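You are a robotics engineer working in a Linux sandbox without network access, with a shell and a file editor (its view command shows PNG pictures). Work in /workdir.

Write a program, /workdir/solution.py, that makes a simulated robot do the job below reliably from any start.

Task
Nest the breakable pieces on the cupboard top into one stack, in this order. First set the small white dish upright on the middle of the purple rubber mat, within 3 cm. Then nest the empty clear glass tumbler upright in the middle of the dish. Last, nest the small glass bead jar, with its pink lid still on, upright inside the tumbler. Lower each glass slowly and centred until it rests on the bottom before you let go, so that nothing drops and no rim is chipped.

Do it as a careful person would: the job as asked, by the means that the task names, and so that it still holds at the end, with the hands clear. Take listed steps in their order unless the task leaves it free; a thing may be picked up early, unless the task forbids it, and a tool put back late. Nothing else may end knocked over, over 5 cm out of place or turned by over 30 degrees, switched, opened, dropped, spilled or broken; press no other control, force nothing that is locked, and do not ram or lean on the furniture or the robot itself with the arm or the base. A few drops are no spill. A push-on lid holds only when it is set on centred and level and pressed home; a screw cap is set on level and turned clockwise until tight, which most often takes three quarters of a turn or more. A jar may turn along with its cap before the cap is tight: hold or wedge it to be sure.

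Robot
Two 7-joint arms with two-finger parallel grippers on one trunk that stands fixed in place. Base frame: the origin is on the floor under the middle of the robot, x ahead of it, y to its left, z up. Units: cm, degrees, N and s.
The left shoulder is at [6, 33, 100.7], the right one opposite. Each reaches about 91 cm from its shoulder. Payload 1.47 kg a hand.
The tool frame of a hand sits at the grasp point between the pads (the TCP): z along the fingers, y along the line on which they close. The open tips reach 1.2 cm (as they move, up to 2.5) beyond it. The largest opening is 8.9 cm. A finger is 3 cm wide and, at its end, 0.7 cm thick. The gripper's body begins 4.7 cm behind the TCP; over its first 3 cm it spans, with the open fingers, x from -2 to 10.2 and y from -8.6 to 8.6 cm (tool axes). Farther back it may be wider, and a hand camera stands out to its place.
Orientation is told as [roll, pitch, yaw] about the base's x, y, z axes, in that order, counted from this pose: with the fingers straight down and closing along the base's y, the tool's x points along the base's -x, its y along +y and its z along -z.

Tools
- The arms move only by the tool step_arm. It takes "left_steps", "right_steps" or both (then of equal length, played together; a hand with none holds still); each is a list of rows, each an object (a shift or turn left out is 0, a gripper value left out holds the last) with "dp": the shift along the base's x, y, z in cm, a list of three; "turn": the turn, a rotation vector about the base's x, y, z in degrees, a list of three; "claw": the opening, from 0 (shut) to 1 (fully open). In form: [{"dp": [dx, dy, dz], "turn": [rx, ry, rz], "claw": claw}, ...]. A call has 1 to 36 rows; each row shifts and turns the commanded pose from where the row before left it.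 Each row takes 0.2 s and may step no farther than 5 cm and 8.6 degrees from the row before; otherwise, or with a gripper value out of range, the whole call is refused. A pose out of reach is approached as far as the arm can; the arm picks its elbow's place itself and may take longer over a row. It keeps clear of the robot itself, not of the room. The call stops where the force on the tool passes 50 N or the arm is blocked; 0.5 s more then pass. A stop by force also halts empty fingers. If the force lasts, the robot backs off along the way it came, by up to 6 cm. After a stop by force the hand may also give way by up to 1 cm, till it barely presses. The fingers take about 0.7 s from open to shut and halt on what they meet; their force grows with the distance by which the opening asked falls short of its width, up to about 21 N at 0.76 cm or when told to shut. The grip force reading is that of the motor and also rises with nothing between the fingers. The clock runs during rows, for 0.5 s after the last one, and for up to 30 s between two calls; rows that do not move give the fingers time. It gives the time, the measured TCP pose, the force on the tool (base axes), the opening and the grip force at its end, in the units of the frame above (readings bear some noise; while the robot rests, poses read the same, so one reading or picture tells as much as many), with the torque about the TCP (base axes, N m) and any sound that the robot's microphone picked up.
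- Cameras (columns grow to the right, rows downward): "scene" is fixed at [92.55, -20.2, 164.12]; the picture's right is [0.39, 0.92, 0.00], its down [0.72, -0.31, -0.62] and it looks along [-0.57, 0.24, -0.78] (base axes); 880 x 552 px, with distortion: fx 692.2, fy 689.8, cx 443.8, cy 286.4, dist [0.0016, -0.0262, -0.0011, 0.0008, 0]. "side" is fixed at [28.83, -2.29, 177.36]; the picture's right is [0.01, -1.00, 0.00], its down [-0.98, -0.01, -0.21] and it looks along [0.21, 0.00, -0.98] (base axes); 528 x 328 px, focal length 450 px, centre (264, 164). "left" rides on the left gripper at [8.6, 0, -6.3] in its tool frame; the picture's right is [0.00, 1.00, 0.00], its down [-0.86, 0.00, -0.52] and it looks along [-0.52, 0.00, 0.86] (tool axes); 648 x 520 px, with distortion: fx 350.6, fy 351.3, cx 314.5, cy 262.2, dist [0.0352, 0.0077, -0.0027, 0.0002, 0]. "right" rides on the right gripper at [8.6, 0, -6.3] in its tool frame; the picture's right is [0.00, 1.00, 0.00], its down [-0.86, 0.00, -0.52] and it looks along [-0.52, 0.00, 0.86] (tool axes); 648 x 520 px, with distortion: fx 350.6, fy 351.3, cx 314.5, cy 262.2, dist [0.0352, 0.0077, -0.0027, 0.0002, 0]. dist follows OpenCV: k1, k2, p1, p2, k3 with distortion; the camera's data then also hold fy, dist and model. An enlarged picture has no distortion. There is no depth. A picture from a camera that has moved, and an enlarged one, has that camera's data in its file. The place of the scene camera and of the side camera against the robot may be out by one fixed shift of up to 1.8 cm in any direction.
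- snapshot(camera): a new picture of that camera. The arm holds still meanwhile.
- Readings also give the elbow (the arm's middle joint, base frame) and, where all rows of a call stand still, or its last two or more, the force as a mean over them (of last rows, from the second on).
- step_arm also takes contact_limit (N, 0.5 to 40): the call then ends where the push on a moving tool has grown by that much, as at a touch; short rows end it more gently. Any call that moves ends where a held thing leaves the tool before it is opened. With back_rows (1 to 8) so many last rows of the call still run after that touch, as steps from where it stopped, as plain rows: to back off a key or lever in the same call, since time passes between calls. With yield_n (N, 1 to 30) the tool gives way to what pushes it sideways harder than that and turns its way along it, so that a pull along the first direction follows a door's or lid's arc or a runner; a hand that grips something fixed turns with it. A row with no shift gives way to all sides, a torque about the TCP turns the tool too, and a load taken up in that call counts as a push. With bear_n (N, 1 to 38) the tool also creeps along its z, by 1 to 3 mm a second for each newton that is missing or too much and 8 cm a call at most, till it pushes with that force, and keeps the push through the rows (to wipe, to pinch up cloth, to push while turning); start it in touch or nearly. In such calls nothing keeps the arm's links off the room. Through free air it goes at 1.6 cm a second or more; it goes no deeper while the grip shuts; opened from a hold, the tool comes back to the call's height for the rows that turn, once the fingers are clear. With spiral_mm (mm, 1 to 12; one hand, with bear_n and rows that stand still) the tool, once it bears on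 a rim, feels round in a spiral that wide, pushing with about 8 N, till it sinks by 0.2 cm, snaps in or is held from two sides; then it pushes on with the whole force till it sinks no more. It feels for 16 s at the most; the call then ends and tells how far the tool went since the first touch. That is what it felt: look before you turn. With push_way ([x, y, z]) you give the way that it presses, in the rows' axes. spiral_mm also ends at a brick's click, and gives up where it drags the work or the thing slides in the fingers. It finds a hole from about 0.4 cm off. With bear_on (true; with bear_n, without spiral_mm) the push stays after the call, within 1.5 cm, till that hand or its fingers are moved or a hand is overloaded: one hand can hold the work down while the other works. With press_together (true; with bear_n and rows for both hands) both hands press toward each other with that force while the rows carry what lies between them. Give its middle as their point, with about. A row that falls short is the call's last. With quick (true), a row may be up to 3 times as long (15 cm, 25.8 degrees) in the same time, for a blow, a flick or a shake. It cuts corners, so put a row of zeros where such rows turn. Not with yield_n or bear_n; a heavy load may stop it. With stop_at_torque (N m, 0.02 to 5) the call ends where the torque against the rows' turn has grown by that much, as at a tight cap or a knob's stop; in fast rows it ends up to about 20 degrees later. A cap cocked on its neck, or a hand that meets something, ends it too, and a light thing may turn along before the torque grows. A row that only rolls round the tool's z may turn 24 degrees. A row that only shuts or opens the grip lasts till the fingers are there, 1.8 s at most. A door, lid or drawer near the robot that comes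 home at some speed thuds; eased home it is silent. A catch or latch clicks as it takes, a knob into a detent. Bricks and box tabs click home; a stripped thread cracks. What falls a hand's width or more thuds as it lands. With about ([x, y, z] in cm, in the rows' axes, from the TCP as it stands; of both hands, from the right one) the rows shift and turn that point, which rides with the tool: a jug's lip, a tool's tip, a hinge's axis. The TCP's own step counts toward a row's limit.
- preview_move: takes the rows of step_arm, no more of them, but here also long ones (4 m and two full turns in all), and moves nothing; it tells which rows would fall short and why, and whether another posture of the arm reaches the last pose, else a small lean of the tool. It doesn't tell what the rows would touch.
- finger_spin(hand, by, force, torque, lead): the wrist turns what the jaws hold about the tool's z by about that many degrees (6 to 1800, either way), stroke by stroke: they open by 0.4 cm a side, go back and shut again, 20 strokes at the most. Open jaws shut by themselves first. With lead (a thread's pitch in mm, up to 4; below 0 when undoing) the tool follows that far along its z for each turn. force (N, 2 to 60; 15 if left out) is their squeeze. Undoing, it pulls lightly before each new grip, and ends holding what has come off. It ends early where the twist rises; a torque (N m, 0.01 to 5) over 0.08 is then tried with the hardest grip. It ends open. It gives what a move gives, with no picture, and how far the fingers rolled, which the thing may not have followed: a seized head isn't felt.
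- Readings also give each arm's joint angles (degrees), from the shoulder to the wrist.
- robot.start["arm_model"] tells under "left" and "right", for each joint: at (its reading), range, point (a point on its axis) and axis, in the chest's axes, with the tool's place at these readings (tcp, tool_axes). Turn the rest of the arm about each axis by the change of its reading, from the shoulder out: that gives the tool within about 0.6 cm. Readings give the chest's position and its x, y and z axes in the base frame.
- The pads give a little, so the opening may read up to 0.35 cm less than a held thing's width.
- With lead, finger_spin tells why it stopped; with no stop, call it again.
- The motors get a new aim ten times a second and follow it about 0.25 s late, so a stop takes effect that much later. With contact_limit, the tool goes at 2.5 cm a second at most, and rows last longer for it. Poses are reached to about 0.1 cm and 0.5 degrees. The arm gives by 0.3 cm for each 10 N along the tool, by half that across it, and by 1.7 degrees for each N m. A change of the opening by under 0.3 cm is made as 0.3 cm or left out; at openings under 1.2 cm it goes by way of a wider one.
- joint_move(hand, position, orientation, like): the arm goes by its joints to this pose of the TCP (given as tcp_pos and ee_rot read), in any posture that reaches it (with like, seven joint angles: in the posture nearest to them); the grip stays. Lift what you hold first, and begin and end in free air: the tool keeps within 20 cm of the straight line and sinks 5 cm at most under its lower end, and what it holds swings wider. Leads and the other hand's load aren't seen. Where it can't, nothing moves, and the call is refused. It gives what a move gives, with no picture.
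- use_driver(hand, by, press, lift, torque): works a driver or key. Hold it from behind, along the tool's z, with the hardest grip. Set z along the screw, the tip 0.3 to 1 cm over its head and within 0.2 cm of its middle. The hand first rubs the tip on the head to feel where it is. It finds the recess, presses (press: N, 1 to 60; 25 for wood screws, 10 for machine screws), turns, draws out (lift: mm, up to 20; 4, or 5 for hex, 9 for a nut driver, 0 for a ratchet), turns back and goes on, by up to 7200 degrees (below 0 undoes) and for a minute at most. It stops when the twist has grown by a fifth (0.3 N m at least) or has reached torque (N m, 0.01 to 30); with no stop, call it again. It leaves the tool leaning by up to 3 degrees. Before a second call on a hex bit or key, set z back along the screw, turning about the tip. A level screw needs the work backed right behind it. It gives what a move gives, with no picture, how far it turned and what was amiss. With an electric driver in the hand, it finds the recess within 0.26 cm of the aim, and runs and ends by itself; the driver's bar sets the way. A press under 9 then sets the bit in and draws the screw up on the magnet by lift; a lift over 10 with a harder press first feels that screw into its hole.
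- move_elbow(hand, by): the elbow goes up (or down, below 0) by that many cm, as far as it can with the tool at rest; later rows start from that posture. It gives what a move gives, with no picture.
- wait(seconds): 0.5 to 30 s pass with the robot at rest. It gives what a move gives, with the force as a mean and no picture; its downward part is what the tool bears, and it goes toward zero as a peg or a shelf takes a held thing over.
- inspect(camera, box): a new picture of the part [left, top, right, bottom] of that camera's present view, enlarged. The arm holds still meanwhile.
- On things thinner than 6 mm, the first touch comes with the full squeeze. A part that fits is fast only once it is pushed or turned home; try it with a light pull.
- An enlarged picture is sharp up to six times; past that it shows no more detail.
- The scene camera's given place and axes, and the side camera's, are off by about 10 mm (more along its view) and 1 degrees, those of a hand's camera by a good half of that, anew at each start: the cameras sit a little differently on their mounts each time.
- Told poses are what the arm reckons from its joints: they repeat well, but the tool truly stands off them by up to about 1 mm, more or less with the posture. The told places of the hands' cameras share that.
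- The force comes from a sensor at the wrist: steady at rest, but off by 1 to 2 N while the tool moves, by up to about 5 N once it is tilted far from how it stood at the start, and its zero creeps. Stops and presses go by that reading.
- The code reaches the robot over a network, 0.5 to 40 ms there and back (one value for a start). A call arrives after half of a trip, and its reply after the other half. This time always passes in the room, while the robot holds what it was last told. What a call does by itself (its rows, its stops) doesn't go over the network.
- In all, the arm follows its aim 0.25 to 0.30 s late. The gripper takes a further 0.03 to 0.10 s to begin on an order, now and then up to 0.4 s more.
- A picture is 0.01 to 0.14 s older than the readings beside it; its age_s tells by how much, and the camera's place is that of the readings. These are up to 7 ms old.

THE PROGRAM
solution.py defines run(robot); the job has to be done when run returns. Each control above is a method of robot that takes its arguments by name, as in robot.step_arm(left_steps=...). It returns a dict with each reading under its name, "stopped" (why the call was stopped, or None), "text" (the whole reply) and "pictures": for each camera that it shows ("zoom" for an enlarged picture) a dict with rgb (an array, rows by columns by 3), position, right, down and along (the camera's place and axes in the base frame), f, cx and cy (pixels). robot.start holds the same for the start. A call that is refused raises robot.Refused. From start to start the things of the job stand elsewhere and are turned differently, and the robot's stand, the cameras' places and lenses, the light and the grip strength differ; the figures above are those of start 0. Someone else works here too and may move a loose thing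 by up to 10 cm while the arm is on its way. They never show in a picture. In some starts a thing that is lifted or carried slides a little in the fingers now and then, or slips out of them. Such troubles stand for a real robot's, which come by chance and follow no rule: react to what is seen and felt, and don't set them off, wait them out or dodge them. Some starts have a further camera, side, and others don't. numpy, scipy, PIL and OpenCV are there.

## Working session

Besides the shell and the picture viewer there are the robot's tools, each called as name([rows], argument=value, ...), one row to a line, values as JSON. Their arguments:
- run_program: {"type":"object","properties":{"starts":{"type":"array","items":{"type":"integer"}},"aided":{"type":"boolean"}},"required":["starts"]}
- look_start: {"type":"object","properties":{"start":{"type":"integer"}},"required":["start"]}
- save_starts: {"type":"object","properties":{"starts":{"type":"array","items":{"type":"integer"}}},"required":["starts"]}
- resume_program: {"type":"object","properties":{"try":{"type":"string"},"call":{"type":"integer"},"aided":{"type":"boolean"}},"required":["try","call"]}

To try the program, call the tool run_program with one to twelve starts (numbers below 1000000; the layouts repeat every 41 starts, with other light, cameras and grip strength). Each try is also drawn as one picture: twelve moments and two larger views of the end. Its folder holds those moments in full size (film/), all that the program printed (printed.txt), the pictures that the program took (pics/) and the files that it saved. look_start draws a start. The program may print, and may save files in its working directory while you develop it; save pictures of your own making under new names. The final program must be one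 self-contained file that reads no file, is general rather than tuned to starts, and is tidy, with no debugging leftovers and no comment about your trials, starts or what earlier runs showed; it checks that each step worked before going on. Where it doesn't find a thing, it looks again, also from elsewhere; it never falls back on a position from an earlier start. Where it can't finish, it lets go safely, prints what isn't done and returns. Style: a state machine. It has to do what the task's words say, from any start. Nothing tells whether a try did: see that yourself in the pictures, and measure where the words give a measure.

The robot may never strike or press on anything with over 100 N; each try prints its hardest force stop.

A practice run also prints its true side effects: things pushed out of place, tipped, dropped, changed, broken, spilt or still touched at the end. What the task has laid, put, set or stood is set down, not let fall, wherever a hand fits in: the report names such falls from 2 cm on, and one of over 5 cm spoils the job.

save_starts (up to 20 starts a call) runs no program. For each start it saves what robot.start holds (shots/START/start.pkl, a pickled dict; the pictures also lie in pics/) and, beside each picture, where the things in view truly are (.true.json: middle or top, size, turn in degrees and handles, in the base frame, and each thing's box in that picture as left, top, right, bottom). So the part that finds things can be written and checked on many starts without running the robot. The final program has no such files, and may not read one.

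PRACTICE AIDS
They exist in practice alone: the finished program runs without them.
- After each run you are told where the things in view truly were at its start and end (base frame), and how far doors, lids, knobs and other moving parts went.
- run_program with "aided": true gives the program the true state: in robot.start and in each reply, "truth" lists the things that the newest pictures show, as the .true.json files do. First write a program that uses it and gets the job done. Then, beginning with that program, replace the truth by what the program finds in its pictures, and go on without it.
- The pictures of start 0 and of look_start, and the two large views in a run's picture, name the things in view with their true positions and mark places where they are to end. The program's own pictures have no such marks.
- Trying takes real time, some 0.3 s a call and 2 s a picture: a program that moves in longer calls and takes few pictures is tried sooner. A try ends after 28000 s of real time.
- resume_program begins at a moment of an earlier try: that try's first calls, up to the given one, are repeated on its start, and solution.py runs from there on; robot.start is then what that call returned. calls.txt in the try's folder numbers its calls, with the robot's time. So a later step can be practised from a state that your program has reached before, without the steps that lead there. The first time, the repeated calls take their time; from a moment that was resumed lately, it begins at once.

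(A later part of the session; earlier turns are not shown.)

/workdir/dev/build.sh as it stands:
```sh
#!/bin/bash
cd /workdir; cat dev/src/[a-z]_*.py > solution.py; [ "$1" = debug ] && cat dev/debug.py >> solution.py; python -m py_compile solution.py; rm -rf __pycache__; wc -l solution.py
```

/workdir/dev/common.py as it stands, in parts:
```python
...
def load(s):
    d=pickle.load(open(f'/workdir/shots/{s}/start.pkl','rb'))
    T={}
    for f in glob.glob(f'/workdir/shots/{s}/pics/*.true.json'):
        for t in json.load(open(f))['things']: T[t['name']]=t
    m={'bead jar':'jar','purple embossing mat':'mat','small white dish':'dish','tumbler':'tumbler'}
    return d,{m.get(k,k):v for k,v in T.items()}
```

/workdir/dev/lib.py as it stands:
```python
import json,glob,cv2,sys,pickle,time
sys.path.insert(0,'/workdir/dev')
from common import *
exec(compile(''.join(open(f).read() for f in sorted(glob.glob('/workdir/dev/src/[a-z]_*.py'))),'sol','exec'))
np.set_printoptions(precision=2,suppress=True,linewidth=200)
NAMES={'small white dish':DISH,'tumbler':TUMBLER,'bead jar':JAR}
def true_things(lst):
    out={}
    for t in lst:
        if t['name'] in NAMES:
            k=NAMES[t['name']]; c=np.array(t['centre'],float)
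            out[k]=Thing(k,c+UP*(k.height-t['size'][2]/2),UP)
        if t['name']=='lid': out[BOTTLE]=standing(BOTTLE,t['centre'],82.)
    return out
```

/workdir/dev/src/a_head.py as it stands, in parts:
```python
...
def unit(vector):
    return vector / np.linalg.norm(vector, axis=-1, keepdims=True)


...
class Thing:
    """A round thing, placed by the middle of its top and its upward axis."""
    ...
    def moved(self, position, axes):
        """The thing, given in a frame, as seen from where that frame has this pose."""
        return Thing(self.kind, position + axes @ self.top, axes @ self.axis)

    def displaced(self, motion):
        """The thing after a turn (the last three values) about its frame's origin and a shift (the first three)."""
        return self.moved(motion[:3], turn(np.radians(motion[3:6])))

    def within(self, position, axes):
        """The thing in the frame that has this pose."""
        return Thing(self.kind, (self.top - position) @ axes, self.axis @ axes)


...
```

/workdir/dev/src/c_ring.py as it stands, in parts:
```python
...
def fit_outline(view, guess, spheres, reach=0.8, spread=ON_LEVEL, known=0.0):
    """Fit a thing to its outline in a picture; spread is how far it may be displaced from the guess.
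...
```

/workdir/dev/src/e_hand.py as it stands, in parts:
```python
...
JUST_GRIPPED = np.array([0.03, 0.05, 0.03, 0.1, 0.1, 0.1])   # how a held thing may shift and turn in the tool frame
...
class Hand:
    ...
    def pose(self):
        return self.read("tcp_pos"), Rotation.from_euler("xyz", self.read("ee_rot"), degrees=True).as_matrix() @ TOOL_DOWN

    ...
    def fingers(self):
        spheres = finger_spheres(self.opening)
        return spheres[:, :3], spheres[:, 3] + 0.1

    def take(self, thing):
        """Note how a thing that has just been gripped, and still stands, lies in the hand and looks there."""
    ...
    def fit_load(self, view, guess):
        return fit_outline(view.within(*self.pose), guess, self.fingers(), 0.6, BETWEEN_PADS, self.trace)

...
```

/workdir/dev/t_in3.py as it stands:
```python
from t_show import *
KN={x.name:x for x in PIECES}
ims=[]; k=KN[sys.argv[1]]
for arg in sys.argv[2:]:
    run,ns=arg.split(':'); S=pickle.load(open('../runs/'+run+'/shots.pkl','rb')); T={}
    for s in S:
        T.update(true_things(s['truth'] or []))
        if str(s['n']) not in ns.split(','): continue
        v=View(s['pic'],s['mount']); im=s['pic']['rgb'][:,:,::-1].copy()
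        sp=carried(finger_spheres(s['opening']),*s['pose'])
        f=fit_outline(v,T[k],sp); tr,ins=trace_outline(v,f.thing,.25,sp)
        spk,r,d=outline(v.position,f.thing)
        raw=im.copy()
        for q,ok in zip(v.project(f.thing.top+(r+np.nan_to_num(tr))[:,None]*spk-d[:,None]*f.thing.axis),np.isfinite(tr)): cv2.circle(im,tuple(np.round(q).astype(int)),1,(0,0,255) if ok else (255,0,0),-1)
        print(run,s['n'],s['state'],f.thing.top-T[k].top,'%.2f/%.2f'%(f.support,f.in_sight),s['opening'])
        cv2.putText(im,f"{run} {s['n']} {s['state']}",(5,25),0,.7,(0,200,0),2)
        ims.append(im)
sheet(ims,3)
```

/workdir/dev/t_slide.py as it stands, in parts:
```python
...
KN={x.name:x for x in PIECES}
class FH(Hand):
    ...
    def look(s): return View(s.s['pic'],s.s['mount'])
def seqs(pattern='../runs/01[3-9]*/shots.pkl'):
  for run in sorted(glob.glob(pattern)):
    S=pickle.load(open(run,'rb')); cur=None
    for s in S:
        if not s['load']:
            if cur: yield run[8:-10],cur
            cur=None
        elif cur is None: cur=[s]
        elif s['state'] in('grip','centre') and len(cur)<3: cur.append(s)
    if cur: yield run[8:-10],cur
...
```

```bash
cd /workdir/dev; cat > t_noise.py <<'E'
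from t_slide import *
R={}
for run,Q in seqs('../runs/01[3457]*/shots.pkl'):
    k=KN[Q[0]['load'][0]]
    h=FH(); h.s=Q[0]; load=Thing(k,*Q[0]['load'][1:])
    if Q[0]['state']!='grip': continue
    S=pickle.load(open('../runs/'+run+'/shots.pkl','rb')); i=[s['n'] for s in S].index(Q[0]['n'])
    if S[i-1]['state']=='grip': h.s=S[i-1]; Q=[None]+Q
    try: h.take(load.moved(*h.pose))
    except Setback as e: print(run,e); continue
    looks=h.looks
    for s in Q[1:]:
        h.s=s; v=h.look(); row=[]
        for sl in (0,.3,.5):
            g0=looks.displaced(np.array([*(sl*unit(h.pose[1][2]*[1,0,1])),0,0,0]))
            f=h.fit_load(v,g0); g=fit_outline(v.within(*h.pose),g0,h.fingers(),0.6,JUST_GRIPPED,h.trace)
            row+=[g.support/max(f.support,1e-3)]
            if sl==0: row+=[np.linalg.norm(f.thing.top-looks.top),np.degrees(np.linalg.norm(f.thing.axis-looks.axis)),f.support/np.isfinite(h.trace).mean()]
        R.setdefault(k.name,[]).append(row)
        if row[1]>.15 or row[0]<.8: print(run,k.name,s['n'],np.array(row))
for k,r in R.items(): print(k,len(r),'still/free, shift, tilt, sup/traced, still/free at .3, .5\n',np.percentile(r,[0,5,50,95,100],axis=0))
E
timeout 570 python t_noise.py
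```

```text
dish 40 still/free, shift, tilt, sup/traced, still/free at .3, .5
 [[0.96 0.01 0.05 0.81 0.27 0.23]
 [0.97 0.01 0.06 0.82 0.44 0.26]
 [1.   0.03 0.23 0.93 0.99 0.47]
 [1.02 0.07 0.55 0.97 1.04 0.96]
 [1.03 0.08 0.81 0.99 1.45 1.  ]]
tumbler 44 still/free, shift, tilt, sup/traced, still/free at .3, .5
 [[0.92 0.02 0.01 0.67 0.   0.  ]
 [0.93 0.03 0.04 0.71 0.24 0.  ]
 [1.   0.05 0.18 0.93 0.79 0.45]
 [1.02 0.1  1.06 1.   1.02 0.96]
 [1.04 0.11 1.2  1.   1.07 1.  ]]
jar 44 still/free, shift, tilt, sup/traced, still/free at .3, .5
 [[0.96 0.01 0.04 0.84 0.94 0.29]
 [0.99 0.02 0.05 0.87 0.95 0.93]
 [1.   0.05 0.3  0.93 1.   0.99]
 [1.03 0.09 1.13 0.98 1.03 1.02]
 [1.04 0.13 2.74 0.99 1.04 1.05]]
```

```bash
cd /workdir/dev; ./build.sh debug
```

```text
1510 solution.py
```

run_program(starts=[94,95,96,97,98,99,100,101,102,104,105,106], aided=true)

```text
start 94: the program ran to its end; ended at 322 s after 209 calls; force stops 0; side effects: none; picture: runs/018_start94/film.png
truly, at the start (base frame, cm): small white dish middle [75.3, -21.1, 83.8], turned -76.0 degrees; purple embossing mat middle [59.2, -2.2, 82.1], turned 175.0 degrees; tumbler middle [76.1, 14.7, 86.6], turned 5.0 degrees; bead jar middle [83.9, -8.5, 86.6], turned -37.0 degrees
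truly, at the end (base frame, cm): small white dish middle [59.2, -2.3, 83.9], turned -77.0 degrees; purple embossing mat middle [59.2, -2.2, 82.1], turned 175.0 degrees; tumbler middle [59.2, -2.3, 87.9], turned -15.0 degrees; bead jar middle [59.2, -2.4, 89.2], turned -37.0 degrees; bead jar lid middle [59.2, -2.4, 93.4], turned -37.0 degrees
truly, parts that move: left paper cupboard door turns from 0 (shut) to 108 (open) degrees: 0 at the start, 0 to 0 on the way, 0 at the end
The dish does not show where it was; planning anew.
The dish does not show where it was; planning anew.
The jar does not show where it was; planning anew.
The jar does not show where it was; planning anew.
Done: dish, tumbler and jar are nested on the mat.

start 95: the program ran to its end; ended at 239 s after 148 calls; force stops 0; side effects: none; picture: runs/018_start95/film.png
truly, at the start (base frame, cm): small white dish middle [84.9, -2.8, 83.8], turned -161.0 degrees; purple embossing mat middle [64.2, 10.3, 82.1], turned 56.0 degrees; tumbler middle [86.3, 17.2, 86.6], turned 160.0 degrees; bead jar middle [80.8, -18.1, 86.6], turned 77.0 degrees
truly, at the end (base frame, cm): small white dish middle [64.1, 10.3, 83.9], turned -162.0 degrees; purple embossing mat middle [64.2, 10.3, 82.1], turned 56.0 degrees; tumbler middle [64.1, 10.3, 87.9], turned 161.0 degrees; bead jar middle [64.1, 10.5, 89.2], turned 97.0 degrees; bead jar lid middle [64.1, 10.4, 93.4], turned 97.0 degrees
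Done: dish, tumbler and jar are nested on the mat.

start 96: the program ran to its end; ended at 223 s after 140 calls; force stops 0; side effects: none; picture: runs/018_start96/film.png
truly, at the start (base frame, cm): small white dish middle [67.7, -7.7, 83.8], turned 142.0 degrees; purple embossing mat middle [52.0, 5.5, 82.1], turned -37.0 degrees; tumbler middle [69.6, 24.1, 86.6], turned -162.0 degrees; bead jar middle [82.6, -5.8, 86.6], turned -96.0 degrees
truly, at the end (base frame, cm): small white dish middle [52.0, 5.7, 83.9], turned 144.0 degrees; purple embossing mat middle [52.0, 5.5, 82.1], turned -37.0 degrees; tumbler middle [52.0, 5.7, 87.9], turned -161.0 degrees; bead jar middle [51.9, 5.5, 89.1], turned -96.0 degrees; bead jar lid middle [51.9, 5.3, 93.4], turned -96.0 degrees
Done: dish, tumbler and jar are nested on the mat.

start 97: the program ran to its end; ended at 226 s after 141 calls; force stops 0; side effects: none; picture: runs/018_start97/film.png
truly, at the start (base frame, cm): small white dish middle [61.2, -9.1, 83.8], turned 31.0 degrees; purple embossing mat middle [45.3, 10.5, 82.1], turned 135.0 degrees; tumbler middle [69.9, 13.2, 86.6], turned -73.0 degrees; bead jar middle [78.7, 5.7, 86.6], turned 49.0 degrees
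truly, at the end (base frame, cm): small white dish middle [45.7, 10.8, 83.9], turned 30.0 degrees; purple embossing mat middle [45.3, 10.5, 82.1], turned 135.0 degrees; tumbler middle [45.6, 10.8, 87.9], turned -73.0 degrees; bead jar middle [45.6, 10.8, 89.2], turned 49.0 degrees; bead jar lid middle [45.6, 10.8, 93.4], turned 49.0 degrees
truly, parts that move: left paper cupboard door turns from 0 (shut) to 108 (open) degrees: 0 at the start, 0 to 0 on the way, 0 at the end
Done: dish, tumbler and jar are nested on the mat.

start 98: the program ran to its end; ended at 240 s after 152 calls; force stops 0; side effects: none; picture: runs/018_start98/film.png
truly, at the start (base frame, cm): small white dish middle [68.4, -18.3, 83.8], turned -140.0 degrees; purple embossing mat middle [58.1, -0.3, 82.1], turned 137.0 degrees; tumbler middle [72.8, 26.4, 86.6], turned -8.0 degrees; bead jar middle [89.8, -17.8, 86.6], turned 130.0 degrees
truly, at the end (base frame, cm): small white dish middle [58.0, -0.5, 83.9], turned -138.0 degrees; purple embossing mat middle [58.1, -0.3, 82.1], turned 137.0 degrees; tumbler middle [58.0, -0.5, 87.9], turned -8.0 degrees; bead jar middle [58.0, -0.5, 89.1], turned 130.0 degrees
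truly, parts that move: left paper cupboard door turns from 0 (shut) to 108 (open) degrees: 0 at the start, 0 to 0 on the way, 0 at the end
Done: dish, tumbler and jar are nested on the mat.

start 99: the program ran to its end; ended at 234 s after 146 calls; force stops 0; side effects: none; picture: runs/018_start99/film.png
truly, at the start (base frame, cm): small white dish middle [78.7, -15.5, 83.8], turned -113.0 degrees; purple embossing mat middle [55.2, 13.7, 82.1], turned 28.0 degrees; tumbler middle [78.1, 29.4, 86.6], turned -34.0 degrees; bead jar middle [82.2, 7.4, 86.6], turned 8.0 degrees
truly, at the end (base frame, cm): small white dish middle [55.2, 13.7, 83.9], turned -112.0 degrees; purple embossing mat middle [55.2, 13.7, 82.1], turned 28.0 degrees; tumbler middle [55.2, 13.7, 87.9], turned -34.0 degrees; bead jar middle [55.1, 13.7, 89.1], turned 8.0 degrees; bead jar lid middle [55.0, 13.8, 93.4], turned 8.0 degrees
truly, parts that move: left paper cupboard door turns from 0 (shut) to 108 (open) degrees: 0 at the start, 0 to 0 on the way, 0 at the end
Done: dish, tumbler and jar are nested on the mat.

start 100: the program ran to its end; ended at 227 s after 141 calls; force stops 0; side effects: none; picture: runs/018_start100/film.png
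truly, at the start (base frame, cm): small white dish middle [75.9, -29.8, 83.8], turned 104.0 degrees; purple embossing mat middle [55.3, -19.8, 82.1], turned 49.0 degrees; tumbler middle [75.5, 6.0, 86.6], turned 131.0 degrees; bead jar middle [68.9, -2.0, 86.6], turned -153.0 degrees
truly, at the end (base frame, cm): small white dish middle [55.4, -19.7, 83.9], turned 106.0 degrees; purple embossing mat middle [55.3, -19.8, 82.1], turned 49.0 degrees; tumbler middle [55.4, -19.7, 87.9], turned 131.0 degrees; bead jar middle [55.4, -19.7, 89.2], turned -153.0 degrees; bead jar lid middle [55.3, -19.7, 93.4], turned -153.0 degrees
truly, parts that move: left paper cupboard door turns from 0 (shut) to 108 (open) degrees: 0 at the start, 0 to 0 on the way, 0 at the end
Done: dish, tumbler and jar are nested on the mat.

start 101: the program ran to its end; ended at 264 s after 160 calls; force stops 0; side effects: none; picture: runs/018_start101/film.png
truly, at the start (base frame, cm): small white dish middle [75.9, -8.9, 83.8], turned 37.0 degrees; purple embossing mat middle [63.6, 11.5, 82.1], turned 30.0 degrees; tumbler middle [80.8, 20.2, 86.6], turned 127.0 degrees; bead jar middle [87.7, 3.8, 86.6], turned 28.0 degrees
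truly, at the end (base frame, cm): small white dish middle [63.6, 11.4, 83.9], turned 43.0 degrees; purple embossing mat middle [63.6, 11.5, 82.1], turned 30.0 degrees; tumbler middle [63.6, 11.4, 87.9], turned 128.0 degrees; bead jar middle [63.7, 11.7, 89.2], turned 28.0 degrees; bead jar lid middle [63.6, 11.7, 93.4], turned 28.0 degrees
truly, parts that move: left paper cupboard door turns from 0 (shut) to 108 (open) degrees: 0 at the start, 0 to 0 on the way, 0 at the end
The dish does not show where it was; planning anew.
Done: dish, tumbler and jar are nested on the mat.

start 102: the program ran to its end; ended at 377 s after 234 calls; force stops 0; side effects: none; picture: runs/018_start102/film.png
truly, at the start (base frame, cm): small white dish middle [77.0, -1.8, 83.8], turned -100.0 degrees; purple embossing mat middle [44.1, 5.7, 82.1], turned -123.0 degrees; tumbler middle [64.1, 9.4, 86.6], turned -92.0 degrees; bead jar middle [85.6, -15.1, 86.6], turned -29.0 degrees
truly, at the end (base frame, cm): small white dish middle [44.0, 5.9, 83.9], turned -99.0 degrees; purple embossing mat middle [44.1, 5.7, 82.1], turned -123.0 degrees; tumbler middle [44.1, 5.9, 87.9], turned -93.0 degrees; bead jar middle [43.9, 5.8, 89.1], turned -29.0 degrees; bead jar lid middle [43.7, 5.7, 93.4], turned -29.0 degrees
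truly, parts that move: left paper cupboard door turns from 0 (shut) to 108 (open) degrees: 0 at the start, 0 to 0 on the way, 0 at the end; small spray bottle trigger turns from 0 (shut) to 20 (open) degrees: -0 at the start, -0 to -0 on the way, -0 at the end
The tumbler has slid in the fingers.
Setback in lower: nothing bears the tumbler
Setback in lower: nothing bears the tumbler
The tumbler does not show where it was; planning anew.
Done: dish, tumbler and jar are nested on the mat.

start 104: the program ran to its end; ended at 220 s after 136 calls; force stops 0; side effects: none; picture: runs/018_start104/film.png
truly, at the start (base frame, cm): small white dish middle [58.5, -7.6, 83.8], turned 129.0 degrees; purple embossing mat middle [55.2, 8.5, 82.1], turned -45.0 degrees; tumbler middle [66.9, 31.3, 86.6], turned -27.0 degrees; bead jar middle [75.8, 22.9, 86.6], turned -158.0 degrees
truly, at the end (base frame, cm): small white dish middle [55.3, 8.5, 83.9], turned 130.0 degrees; purple embossing mat middle [55.2, 8.5, 82.1], turned -45.0 degrees; tumbler middle [55.3, 8.5, 87.9], turned -27.0 degrees; bead jar middle [55.3, 8.5, 89.2], turned -158.0 degrees; bead jar lid middle [55.3, 8.5, 93.4], turned -158.0 degrees
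truly, parts that move: left paper cupboard door turns from 0 (shut) to 108 (open) degrees: 0 at the start, 0 to 0 on the way, 0 at the end
Done: dish, tumbler and jar are nested on the mat.

start 105: the program ran to its end; ended at 230 s after 141 calls; force stops 0; side effects: none; picture: runs/018_start105/film.png
truly, at the start (base frame, cm): small white dish middle [71.1, -24.7, 83.8], turned 113.0 degrees; purple embossing mat middle [45.0, 7.6, 82.1], turned -133.0 degrees; tumbler middle [80.9, 2.0, 86.6], turned -70.0 degrees; bead jar middle [71.3, 11.6, 86.6], turned 25.0 degrees; bead jar lid middle [71.3, 11.6, 90.9], turned 25.0 degrees
truly, at the end (base frame, cm): small white dish middle [45.0, 7.5, 83.9], turned 114.0 degrees; purple embossing mat middle [45.0, 7.6, 82.1], turned -133.0 degrees; tumbler middle [45.0, 7.5, 87.9], turned -70.0 degrees; bead jar middle [45.1, 7.7, 89.1], turned 25.0 degrees; bead jar lid middle [45.1, 7.7, 93.4], turned 25.0 degrees
truly, parts that move: right paper cupboard door turns from 0 (shut) to 108 (open) degrees: 0 at the start, 0 to 0 on the way, 0 at the end; left paper cupboard door turns from 0 (shut) to 108 (open) degrees: 0 at the start, 0 to 0 on the way, 0 at the end
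Done: dish, tumbler and jar are nested on the mat.

start 106: the program ran to its end; ended at 239 s after 147 calls; force stops 0; side effects: none; picture: runs/018_start106/film.png
truly, at the start (base frame, cm): small white dish middle [71.6, -17.3, 83.8], turned -52.0 degrees; purple embossing mat middle [64.1, 4.0, 82.1], turned -125.0 degrees; tumbler middle [75.3, 21.6, 86.6], turned 113.0 degrees; bead jar middle [86.3, 5.7, 86.6], turned 107.0 degrees
truly, at the end (base frame, cm): small white dish middle [64.1, 3.9, 83.9], turned -51.0 degrees; purple embossing mat middle [64.1, 4.0, 82.1], turned -125.0 degrees; tumbler middle [64.1, 3.9, 87.9], turned 114.0 degrees; bead jar middle [64.0, 3.8, 89.1], turned 107.0 degrees
truly, parts that move: left paper cupboard door turns from 0 (shut) to 108 (open) degrees: 0 at the start, 0 to 0 on the way, 0 at the end
Done: dish, tumbler and jar are nested on the mat.
```

```bash
cd /workdir/runs; awk '/reach tumbler/{f=1} f' 018_start102/log.txt | cut -c1-230 | head -130; grep -c TRUE 018*/log.txt
```

```text
 103.2 #67 reach tumbler left [ 40.34   3.54 115.68] az -36 lean 15 [ 35. -16.   5. 106.   0.  74. -26.]
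 115.2 #74 approach tumbler left [64.1   9.46 98.81] az -46 lean 0 [21. 32.  2. 70. -1. 78.  2.]
 115.2    #75 seen dish [ 0.07 -0.07  0.05] d35 | tumbler [ 0.06  0.02 -0.  ] d18 |
 118.3    #77 seen dish [ 0.03 -0.07  0.05] d33 | tumbler [ 0.    0.07 -0.  ] d14 |
 122.0 #78 grip tumbler left [64.12  9.42 88.83] az 160 lean 1 [21. 35.  2. 81. -1. 64.  3.]
 125.1    #81 load None top [-0.01  0.03 -0.  ] tilt 0.0 true tilt,foot (0, 82.0) foot 82.00 w 7.84
 125.1    #82 TRUE in hand [0.   0.04 2.28] change [0. 0. 0.] down [ 0.01 -0.    1.  ] tilt 0 w 7.84 F [0.1, -0.5, -2.4] [0.08, 0.02, 0.0]
 128.7       fit [ 0.   -0.   -0.11] [ 1.5  -0.03  0.01] 0.28/0.29
 128.7    #84 load False top [ 0.01  0.04 -0.02] tilt 0.0 true tilt,foot (0, 85.5) foot 85.48 w 7.84
 128.7 #84 carry tumbler left [64.14  9.43 92.29] az 160 lean 1 [21. 34.  2. 78. -1. 69.  3.]
 135.4 #88 centre tumbler left [44.09  5.89 94.51] az 160 lean 1 [ 28.   1.   7. 119.  -0.  60.  16.]
 135.4       fit [ 0.3  -0.01 -0.45] [ 2.74 -0.07  0.04] 0.19/0.29
 135.4    #89 load True top [-0.38  0.13 -0.92] tilt 9.1 true tilt,foot (0, 87.7) foot 86.90 w 7.84
 135.4    #89 seen dish [-0.09  0.    0.05] d19 |
 135.4 #89 carry tumbler left [44.09  5.89 94.51] az 160 lean 1 [ 28.   1.   7. 119.  -0.  60.  16.]
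 141.4 #93 centre tumbler left [44.1   5.89 95.5 ] az 158 lean 10 [ 27.   8.   7. 108.   1.  74.  14.]
 141.4       fit [ 0.09  0.01 -0.15] [ 0.95  0.03 -0.15] 0.26/0.29
 141.4    #94 load False top [ 0.17 -0.06 -0.88] tilt 0.3 true tilt,foot (9, 88.0) foot 87.82 w 7.84
 141.4    #94 seen dish [-0.07  0.01  0.05] d19 |
 142.7 #95 lower tumbler left [44.2   5.82 95.36] az 158 lean 10 [ 27.   8.   7. 108.   1.  73.  14.]
 142.7       F [-0.1 -0.5 -2.2] z 95.36 left 4.43 w 7.84 (array([43.9 ,  5.9 , 97.75]), 9, 87.8)
 155.3       F [-0.1 -0.7 -2.4] z 90.2 left -0.73 w 7.84 (array([43.8 ,  6.  , 92.65]), 9, 82.6)
 157.7       F [ 0.4 -0.7 -1.9] z 90.13 left -0.80 w 7.84 (array([43.8 ,  6.  , 92.55]), 9, 82.6)
 160.2       F [ 0.3 -0.7 -0.2] z 90.11 left -0.82 w 7.84 (array([43.8 ,  6.  , 92.55]), 9, 82.6)
 161.4       fit [ 0.04  0.   -0.1 ] [ 0.78  0.02 -0.13] 0.21/0.29
 161.4    #105 load False top [ 0.25 -0.13 -0.87] tilt 0.3 true tilt,foot (9, 82.6) foot 82.43 w 7.84
 161.4    !! Setback('nothing bears the tumbler')
 161.4 #105 recover tumbler left [44.18  5.82 90.11] az 158 lean 10 [ 27.  11.   8. 113.   1.  65.  15.]
 161.4 #105 retry tumbler left [44.18  5.82 90.11] az 158 lean 10 [ 27.  11.   8. 113.   1.  65.  15.]
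 166.0 #106 carry tumbler left [44.17  5.86 95.26] az 159 lean 10 [ 27.   8.   8. 108.   1.  73.  14.]
 166.0 #107 centre tumbler left [44.17  5.86 95.26] az 159 lean 10 [ 27.   8.   8. 108.   1.  73.  14.]
 166.0       fit [ 0.08 -0.01 -0.09] [ 0.92 -0.01 -0.15] 0.26/0.29
 166.0    #108 load False top [ 0.14 -0.09 -0.82] tilt 0.2 true tilt,foot (9, 87.7) foot 87.58 w 7.84
 166.0    #108 seen dish [0.   0.02 0.05] d19 |
 167.4 #109 lower tumbler left [44.14  5.84 95.4 ] az 161 lean 9 [ 27.   8.   8. 109.   2.  73.  14.]
 167.4       F [ 0.  -0.5 -2.4] z 95.4 left 4.47 w 7.84 (array([43.8 ,  6.  , 97.85]), 9, 87.9)
 179.8       F [ 0.1 -0.4 -2.1] z 90.33 left -0.60 w 7.84 (array([43.8 ,  5.9 , 92.75]), 9, 82.8)
 182.3       F [ 0.1 -0.5 -2.2] z 90.24 left -0.69 w 7.84 (array([43.8 ,  5.9 , 92.65]), 9, 82.7)
 184.8       F [ 0.1 -0.6 -2.1] z 90.16 left -0.77 w 7.84 (array([43.8 ,  5.9 , 92.55]), 9, 82.6)
 185.9       fit [ 0.12  0.01 -0.15] [ 0.82  0.05 -0.13] 0.21/0.29
 185.9    #119 load False top [ 0.19  0.01 -0.82] tilt 0.3 true tilt,foot (9, 82.6) foot 82.48 w 7.84
 185.9    !! Setback('nothing bears the tumbler')
 185.9 #119 recover tumbler left [44.13  5.85 90.16] az 161 lean 9 [ 27.  11.   8. 114.   1.  65.  14.]
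 185.9 #119 retry tumbler left [44.13  5.85 90.16] az 161 lean 9 [ 27.  11.   8. 114.   1.  65.  14.]
 190.6 #120 carry tumbler left [44.14  5.87 95.39] az 161 lean 9 [ 27.   7.   8. 109.   2.  73.  14.]
 197.2 #124 centre tumbler left [64.27  9.44 93.24] az 161 lean 10 [21. 45.  2. 56. -0. 88.  2.]
 197.2       fit [-0.01  0.02 -0.08] [ 1.05  0.07 -0.17] 0.25/0.29
 197.2    #125 load False top [ 0.14 -0.1  -0.84] tilt 0.2 true tilt,foot (9, 85.7) foot 85.56 w 7.84
 197.2    #125 seen
 198.5 #126 lower tumbler left [64.29  9.45 93.16] az 161 lean 10 [21. 45.  2. 56. -0. 88.  2.]
 198.5       F [ 0.2 -0.6 -2.2] z 93.17 left 3.49 w 7.84 (array([64.  ,  9.6 , 95.65]), 9, 85.7)
 203.5    #129 step_arm STOP stopped in row 22 (left hand): the force on the tool changed by as much as was asked; the commanded pose now lies on the row's line, as far along as the tool got []
 209.8       F [ 0.2 -0.5 -0.3] z 89.25 left -0.43 w 7.84 (array([64.1 ,  9.6 , 91.75]), 9, 81.8)
 212.2       F [-0.6 -0.1  2.8] z 89.24 left -0.44 w 7.84 (array([64.1 ,  9.5 , 91.75]), 9, 81.8)
 213.4 #133 release tumbler left [64.39  9.43 89.24] az 161 lean 9 [21. 45.  2. 62. -0. 82.  2.]
 219.7 #135 verify tumbler left [64.38  9.43 95.05] az 161 lean 9 [21. 45.  2. 53. -0. 92.  2.]
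 224.1    #139 seen dish [ 0.07 -0.08  0.05] d40 | tumbler [-0.02  0.02  0.  ] d38 |
 224.1 #139 choose tumbler left [ 43.52   6.16 116.01] az -36 lean 15 [ 26. -14.   8. 104.   2.  75.  -2.]
 224.1 #139 reach tumbler left [ 43.52   6.16 116.01] az -36 lean 15 [ 26. -14.   8. 104.   2.  75.  -2.]
 235.4 #146 approach tumbler right [62.26  8.64 98.63] az 40 lean 10 [36. 41.  1. 58. -0. 71. -4.]
 235.4    #147 seen dish [-0.01  0.08  0.05] d32 | tumbler [ 0.01  0.14 -0.  ] d15 |
 238.6    #149 seen
 240.7 #150 look_again tumbler right [62.63  8.97 96.3 ] az 40 lean 10 [36. 42.  1. 59. -0. 68. -3.]
 244.5    #154 seen dish [0.02 0.03 0.05] d42 | tumbler [-0.08  0.09 -0.  ] d34 |
 244.5 #154 choose tumbler right [ 56.89   4.84 115.23] az 37 lean 30 [35.  9.  2. 88. -0. 54. -0.]
 244.5 #154 reach tumbler right [ 56.89   4.84 115.23] az 37 lean 30 [35.  9.  2. 88. -0. 54. -0.]
 256.3 #161 approach tumbler right [60.72  0.26 98.66] az 31 lean 10 [29. 25.  2. 83. -1. 62.  2.]
 256.3    #162 seen dish [0.08 0.12 0.05] d30 | tumbler [-0.06  0.1  -0.  ] d15 |
 259.5    #164 seen dish [0.03 0.12 0.05] d28 | tumbler [-0.09  0.08 -0.  ] d12 |
 263.2 #165 grip tumbler right [62.18  1.18 88.85] az 31 lean 10 [29. 33.  2. 87. -2. 50.  2.]
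 266.6    #168 load None top [ 0.02  0.06 -0.  ] tilt 0.0 true tilt,foot (0, 82.0) foot 82.00 w 7.84
 266.6    #169 TRUE in hand [-0.5   0.09  2.29] change [-0.51  0.05  0.01] down [-0.18  0.    0.98] tilt 0 w 7.84 F [0.4, 0.1, -2.3] [-0.01, 0.05, 0.01]
 270.2       fit [ 0.04  0.03 -0.  ] [-0.4   0.08 -0.07] 0.27/0.28
 270.2    #171 load False top [0.01 0.09 0.03] tilt 0.1 true tilt,foot (0, 85.4) foot 85.43 w 7.84
 270.2 #171 carry tumbler right [62.24  1.22 92.32] az 31 lean 10 [29. 31.  3. 84. -2. 55.  2.]
 276.7 #175 centre tumbler right [43.97  6.01 94.57] az 31 lean 10 [ 39.   9.   8. 113.  -5.  49.  20.]
 276.7       fit [ 0.09  0.02 -0.05] [0.23 0.05 0.04] 0.28/0.29
 276.7    #176 load False top [-0.06  0.08 -0.02] tilt 0.1 true tilt,foot (0, 87.7) foot 87.68 w 7.84
 276.7    #176 seen dish [0.04 0.07 0.05] d17 |
 278.0 #177 lower tumbler right [44.09  6.02 94.58] az 31 lean 10 [ 39.   9.   8. 113.  -5.  49.  20.]
 278.0       F [ 0.2  0.2 -2.3] z 94.59 left 4.45 w 7.84 (array([44.1 ,  6.  , 96.95]), 0, 87.7)
 284.1    #180 step_arm STOP stopped in row 9 (right hand): the force on the tool changed by as much as was asked; the commanded pose now lies on the row's line, as far along as the tool got []
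 287.7       F [-0.4  0.1 -0.1] z 90.29 left 0.15 w 7.84 (array([44.2 ,  5.9 , 92.65]), 1, 83.3)
 290.2       F [-0.3  0.2  1.9] z 90.21 left 0.07 w 7.88 (array([44.2 ,  5.9 , 92.55]), 1, 83.3)
 291.3 #184 release tumbler right [44.18  6.   90.21] az 31 lean 11 [ 39.  12.   8. 117.  -7.  42.  21.]
 297.0 #186 verify tumbler right [44.12  5.97 96.12] az 31 lean 11 [ 39.   8.   8. 112.  -5.  51.  20.]
 300.8    #190 seen dish [0.06 0.06 0.05] d38 | tumbler [-0.21  0.06 -0.05] d31 |
 300.8 #190 choose tumbler right [ 43.65   5.28 115.9 ] az 46 lean 15 [36.  1.  9. 88. -0. 76.  0.]
 300.8 #190 reach jar right [ 43.65   5.28 115.9 ] az 46 lean 15 [36.  1.  9. 88. -0. 76.  0.]
 313.6 #197 approach jar right [ 78.89 -16.22 100.7 ] az 10 lean 40 [13. 30.  0. 87. -6. 23.  8.]
 313.6    #198 seen jar [-0.01  0.04  0.05] d19 |
 316.8    #200 seen jar [-0.06  0.05  0.05] d15 |
 320.4 #201 grip jar right [ 85.15 -15.06  93.  ] az 10 lean 40 [13. 49.  0. 69. -6. 22.  7.]
 324.3    #204 load None top [-0.06  0.08 -0.05] tilt 0.0 true tilt,foot (0, 82.0) foot 82.00 w 5.08
 324.3    #205 TRUE in hand [-3.82  0.08  5.12] change [-0.  0.  0.] down [-0.65 -0.    0.76] tilt 0 w 5.08 F [-0.1, 0.1, -1.0] [0.0, -0.04, -0.01]
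 327.9       fit [-0.02  0.03 -0.04] [ 0.16 -0.02  0.14] 0.86/0.86
 327.9    #207 load False top [-0.02  0.09 -0.02] tilt 0.0 true tilt,foot (0, 85.4) foot 85.43 w 5.08
 327.9 #207 carry jar right [ 85.19 -15.08  96.46] az 10 lean 40 [12. 47.  1. 67. -5. 26.  7.]
 338.4 #211 centre jar right [ 43.49   5.88 105.53] az 10 lean 40 [ 43.  -8.  10. 123. -40.  41.  69.]
 338.4       fit [ 0.01  0.03 -0.01] [ 0.6  -0.06  0.52] 0.84/0.84
 338.4    #212 load False top [-0.13  0.05 -0.05] tilt 0.2 true tilt,foot (0, 94.5) foot 94.50 w 5.08
 338.4    #212 seen dish [-0.05  0.06  0.05] d30 |
 338.4 #212 seek_base jar right [ 43.49   5.88 105.53] az 10 lean 40 [ 43.  -8.  10. 123. -40.  41.  69.]
 341.1    #215 seen dish [-0.1   0.01  0.05] d33 | tumbler [-0.27  0.03 -0.05] d27 |
 341.1 #215 carry jar right [ 33.57   4.12 108.41] az 10 lean 40 [ 50. -22.  13. 131. -35.  50.  72.]
 344.5 #217 centre jar right [ 43.41   5.96 105.62] az 10 lean 40 [ 44.  -8.   9. 123. -41.  41.  69.]
 344.5       fit [ 0.    0.02 -0.02] [ 0.55 -0.05  0.47] 0.86/0.86
 344.5    #218 load False top [-0.1   0.13 -0.06] tilt 0.1 true tilt,foot (0, 94.6) foot 94.59 w 5.08
 344.5    #218 seen dish [-0.06  0.07  0.05] d30 |
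 345.8 #219 lower jar right [ 43.44   5.85 105.46] az 10 lean 40 [ 44.  -8.   9. 123. -41.  40.  69.]
 345.8       F [-0.1  0.  -0.6] z 105.45 left 9.97 w 5.08 (array([ 43.9,   5.8, 104.1]), 0, 94.5)
 358.4    #223 step_arm STOP stopped in row 11 (right hand): the force on the tool changed by as much as was asked; the commanded pose now lies on the row's line, as far along as the tool got []
 362.5       F [-0.3  0.1  0.9] z 95.5 left 0.02 w 5.08 (array([44. ,  5.8, 94.2]), 0, 84.5)
 363.7 #225 release jar right [43.49  5.84 95.5 ] az 10 lean 40 [ 41.  -0.  10. 130. -57.  30.  87.]
 369.2 #227 verify jar right [ 43.46   5.84 101.4 ] az 10 lean 40 [ 42.  -5.  10. 127. -46.  36.  76.]
 372.9    #231 seen dish [0.07 0.02 0.05] d38 | tumbler [-0.18 -0.02 -0.05] d32 | jar [-0.11 -0.03 -0.  ] d30 |
 372.9 #231 choose jar right [ 39.66  -4.34 114.07] az 45 lean 30 [ 53. -30. -11. 127.  -5.  52.  29.]
 372.9 #231 finish jar right [ 39.66  -4.34 114.07] az 45 lean 30 [ 53. -30. -11. 127.  -5.  52.  29.]
 377.5 end; real 615 s wall (np.float64(45.25), np.float64(74.77265427887583)) [array([ 0.  ,  0.01,  0.01, -0.07, -0.33, -1.29]), array([ 0.  , -0.01,  0.01, -0.14, -0.3 ,  0.76])]
018_start100/log.txt:3
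018_start101/log.txt:3
018_start102/log.txt:4
018_start104/log.txt:3
018_start105/log.txt:3
018_start106/log.txt:3
018_start94/log.txt:3
018_start95/log.txt:3
018_start96/log.txt:3
018_start97/log.txt:3
018_start98/log.txt:3
018_start99/log.txt:3
```

```bash
cd /workdir/runs; grep -E "seen|reach|approach|look_again|grip " 018_start94/log.txt | cut -c1-200
```

```text
  40.8    #28 seen dish [-0.03 -0.15  0.  ] d50 | tumbler [-0.5  -0.15 -0.  ] d55 |
  43.9    #31 seen dish [-0.16 -0.22  0.  ] d49 | jar [-0.29 -0.14  0.05] d47 | bottle [102.68 -15.45 103.8 ] d43 |
  43.9 #31 reach dish right [ 72.8  -27.18 124.04] az 5 lean 45 [ 6.  9. -2. 81.  0. 45. -0.]
  55.8 #38 approach dish right [ 73.57 -30.26  95.28] az 80 lean 22 [-1. 43. -7. 61. 27. 77. -3.]
  55.8    #39 seen dish [-0.03  0.09  0.  ] d21 |
  59.0    #41 seen
  61.0 #42 look_again dish right [ 73.85 -29.05  92.88] az 79 lean 22 [ 0. 43. -6. 64. 27. 72. -2.]
  65.1    #46 seen dish [-0.03 -0.03  0.  ] d33 | jar [-0.12  0.07  0.05] d33 |
  65.1 #46 reach dish right [ 68.98 -22.31 111.22] az 10 lean 14 [ 19.  23. -13.  68.   6.  75.  27.]
  76.4 #53 approach dish right [ 69.36 -14.1   95.25] az -50 lean 22 [ 18.  34.   8.  76. -28.  67.  -6.]
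  76.4    #54 seen
  78.5 #55 look_again dish right [ 68.9  -13.57  97.08] az -50 lean 22 [ 18.  33.   8.  74. -27.  69.  -6.]
  82.6    #59 seen dish [-0.06  0.    0.  ] d33 |
  82.6 #59 reach dish right [ 68.84 -22.03 111.26] az 8 lean 15 [  1.  22.  12.  70.  -6.  74. -27.]
  95.0 #66 approach dish right [ 69.4  -28.07  95.22] az 50 lean 22 [ 3. 23. -4. 95. 24. 50. 26.]
  95.0    #67 seen dish [0.   0.07 0.  ] d20 |
  98.1    #69 seen dish [-0.02  0.15  0.  ] d17 |
 101.8 #70 grip dish right [ 71.79 -25.11  85.92] az 50 lean 22 [ 5. 34. -2. 93. 26. 40. 25.]
 112.5    #79 seen
 138.3    #93 seen dish [-0.08 -0.1   0.05] d38 | tumbler [-0.25  0.11 -0.  ] d40 |
 138.3 #93 reach tumbler right [ 59.56  -6.47 115.61] az 31 lean 15 [24. 14.  2. 73.  1. 78. 26.]
 150.4 #100 approach tumbler right [70.87  8.91 95.96] az 50 lean 50 [ 26.  37.  10.  86.  44.  12. -58.]
 150.4    #101 seen tumbler [-0.28  0.18 -0.  ] d16 |
 153.6    #103 seen tumbler [-0.26  0.19 -0.  ] d12 |
 157.2 #104 grip tumbler right [75.83 14.93 89.44] az 50 lean 50 [ 32.  60.   4.  58.  37.  17. -49.]
 171.7    #115 seen jar [0.2  0.35 0.05] d28 |
 175.0    #118 seen dish [-0.14  0.12  0.05] d27 |
 178.0    #121 seen jar [0.16 0.35 0.05] d28 |
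 203.4    #135 seen dish [-0.16 -0.1   0.05] d38 | tumbler [-0.21  0.01 -0.05] d32 | jar [-0.    0.19  0.05] d45 |
 203.4 #135 reach jar right [ 48.79  -8.17 112.84] az 30 lean 45 [ 49. -27. -17. 136. -18.  26.  13.]
 215.6 #142 approach jar right [ 77.57 -10.68 100.63] az 20 lean 40 [16. 30.  2. 87.  3. 23. -6.]
 215.6    #143 seen jar [-0.11  0.2   0.05] d19 |
 218.7    #145 seen
 220.5 #146 look_again jar right [ 78.86 -10.13  98.77] az 19 lean 40 [17. 34.  1. 84.  3. 22. -4.]
 225.2    #150 seen dish [-0.23 -0.23  0.05] d43 | jar [-0.16  0.04  0.05] d33 | bottle [102.65 -15.16 103.8 ] d33 |
 225.2 #150 reach jar right [ 74.43 -11.16 114.14] az 18 lean 45 [18. 18. -1. 86.  1. 32. -0.]
 239.2 #157 approach jar right [ 77.04  -7.36 100.69] az -9 lean 40 [ 21.  35.   5.  75. -37.  41.  56.]
 239.2    #158 seen jar [-0.04  0.15  0.05] d19 |
 242.3    #160 seen
 244.4 #161 look_again jar right [78.7  -7.39 98.8 ] az -10 lean 40 [ 21.  40.   4.  71. -38.  40.  57.]
 248.1    #165 seen dish [-0.21 -0.21  0.05] d43 | jar [-0.15  0.04  0.05] d33 | bottle [102.66 -15.17 103.8 ] d33 |
 248.1 #165 reach jar right [ 74.52 -11.21 114.11] az 18 lean 45 [ -3.  19.  24.  86. -14.  32.   8.]
 261.5 #172 approach jar right [ 79.4  -13.74 100.64] az 50 lean 40 [ 11.  38.  -3.  70.  39.  46. -62.]
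 261.5    #173 seen dish [-0.2  -0.14  0.05] d35 | jar [-0.13  0.11  0.05] d19 |
 264.7    #175 seen jar [-0.11  0.1   0.05] d15 |
 268.3 #176 grip jar right [83.55 -8.68 93.02] az 50 lean 40 [ 14.  55.  -2.  54.  37.  43. -58.]
 283.7    #187 seen dish [-0.13 -0.03  0.05] d30 |
 286.4    #190 seen dish [-0.15 -0.07  0.05] d33 | tumbler [-0.19  0.04 -0.05] d27 |
 288.9    #193 seen dish [-0.1  -0.06  0.05] d30 |
 318.0    #206 seen dish [-0.17 -0.05  0.05] d38 | tumbler [-0.18  0.03 -0.05] d31 | jar [-0.14  0.03 -0.1 ] d30 |
```

```bash
cd /workdir/dev; python t_in3.py tumbler 018_start102:77,81,84,89,94,149; cp m.png m1.png; python t_in3.py jar 018_start94:143,145,160;  cp m.png m2.png; python t_in3.py dish 018_start94:39,41,54; python -c "
import cv2,numpy as np
cv2.imwrite('m2.png',np.vstack([cv2.imread('m2.png'),cv2.imread('m.png')]))"
```

```text
018_start102 77 approach [ 0.    0.07 -0.  ] 0.93/1.00 8.88
018_start102 81 grip [-0.3  -0.34  0.  ] 0.25/0.51 7.84
018_start102 84 grip [-0.25 -0.37 -0.  ] 0.22/0.49 7.84
018_start102 89 centre [-0.52 -0.47 -0.  ] 0.17/0.48 7.84
018_start102 94 centre [ 0.61 -0.78 -0.  ] 0.21/0.58 7.84
018_start102 149 approach [-0.05  0.1  -0.  ] 0.27/0.38 8.88
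018_start94 143 approach [-0.1  0.2 -0. ] 0.45/1.00 7.04
018_start94 145 approach [-0.11  0.13  0.  ] 0.27/1.00 7.04
018_start94 160 approach [-0.1   0.11  0.  ] 0.16/1.00 7.0
018_start94 39 approach [-0.03  0.09  0.  ] 0.47/1.00 2.96
018_start94 41 approach [-0.03  0.11  0.  ] 0.38/0.94 2.96
018_start94 54 approach [0.01 0.17 0.  ] 0.38/1.00 3.03
```

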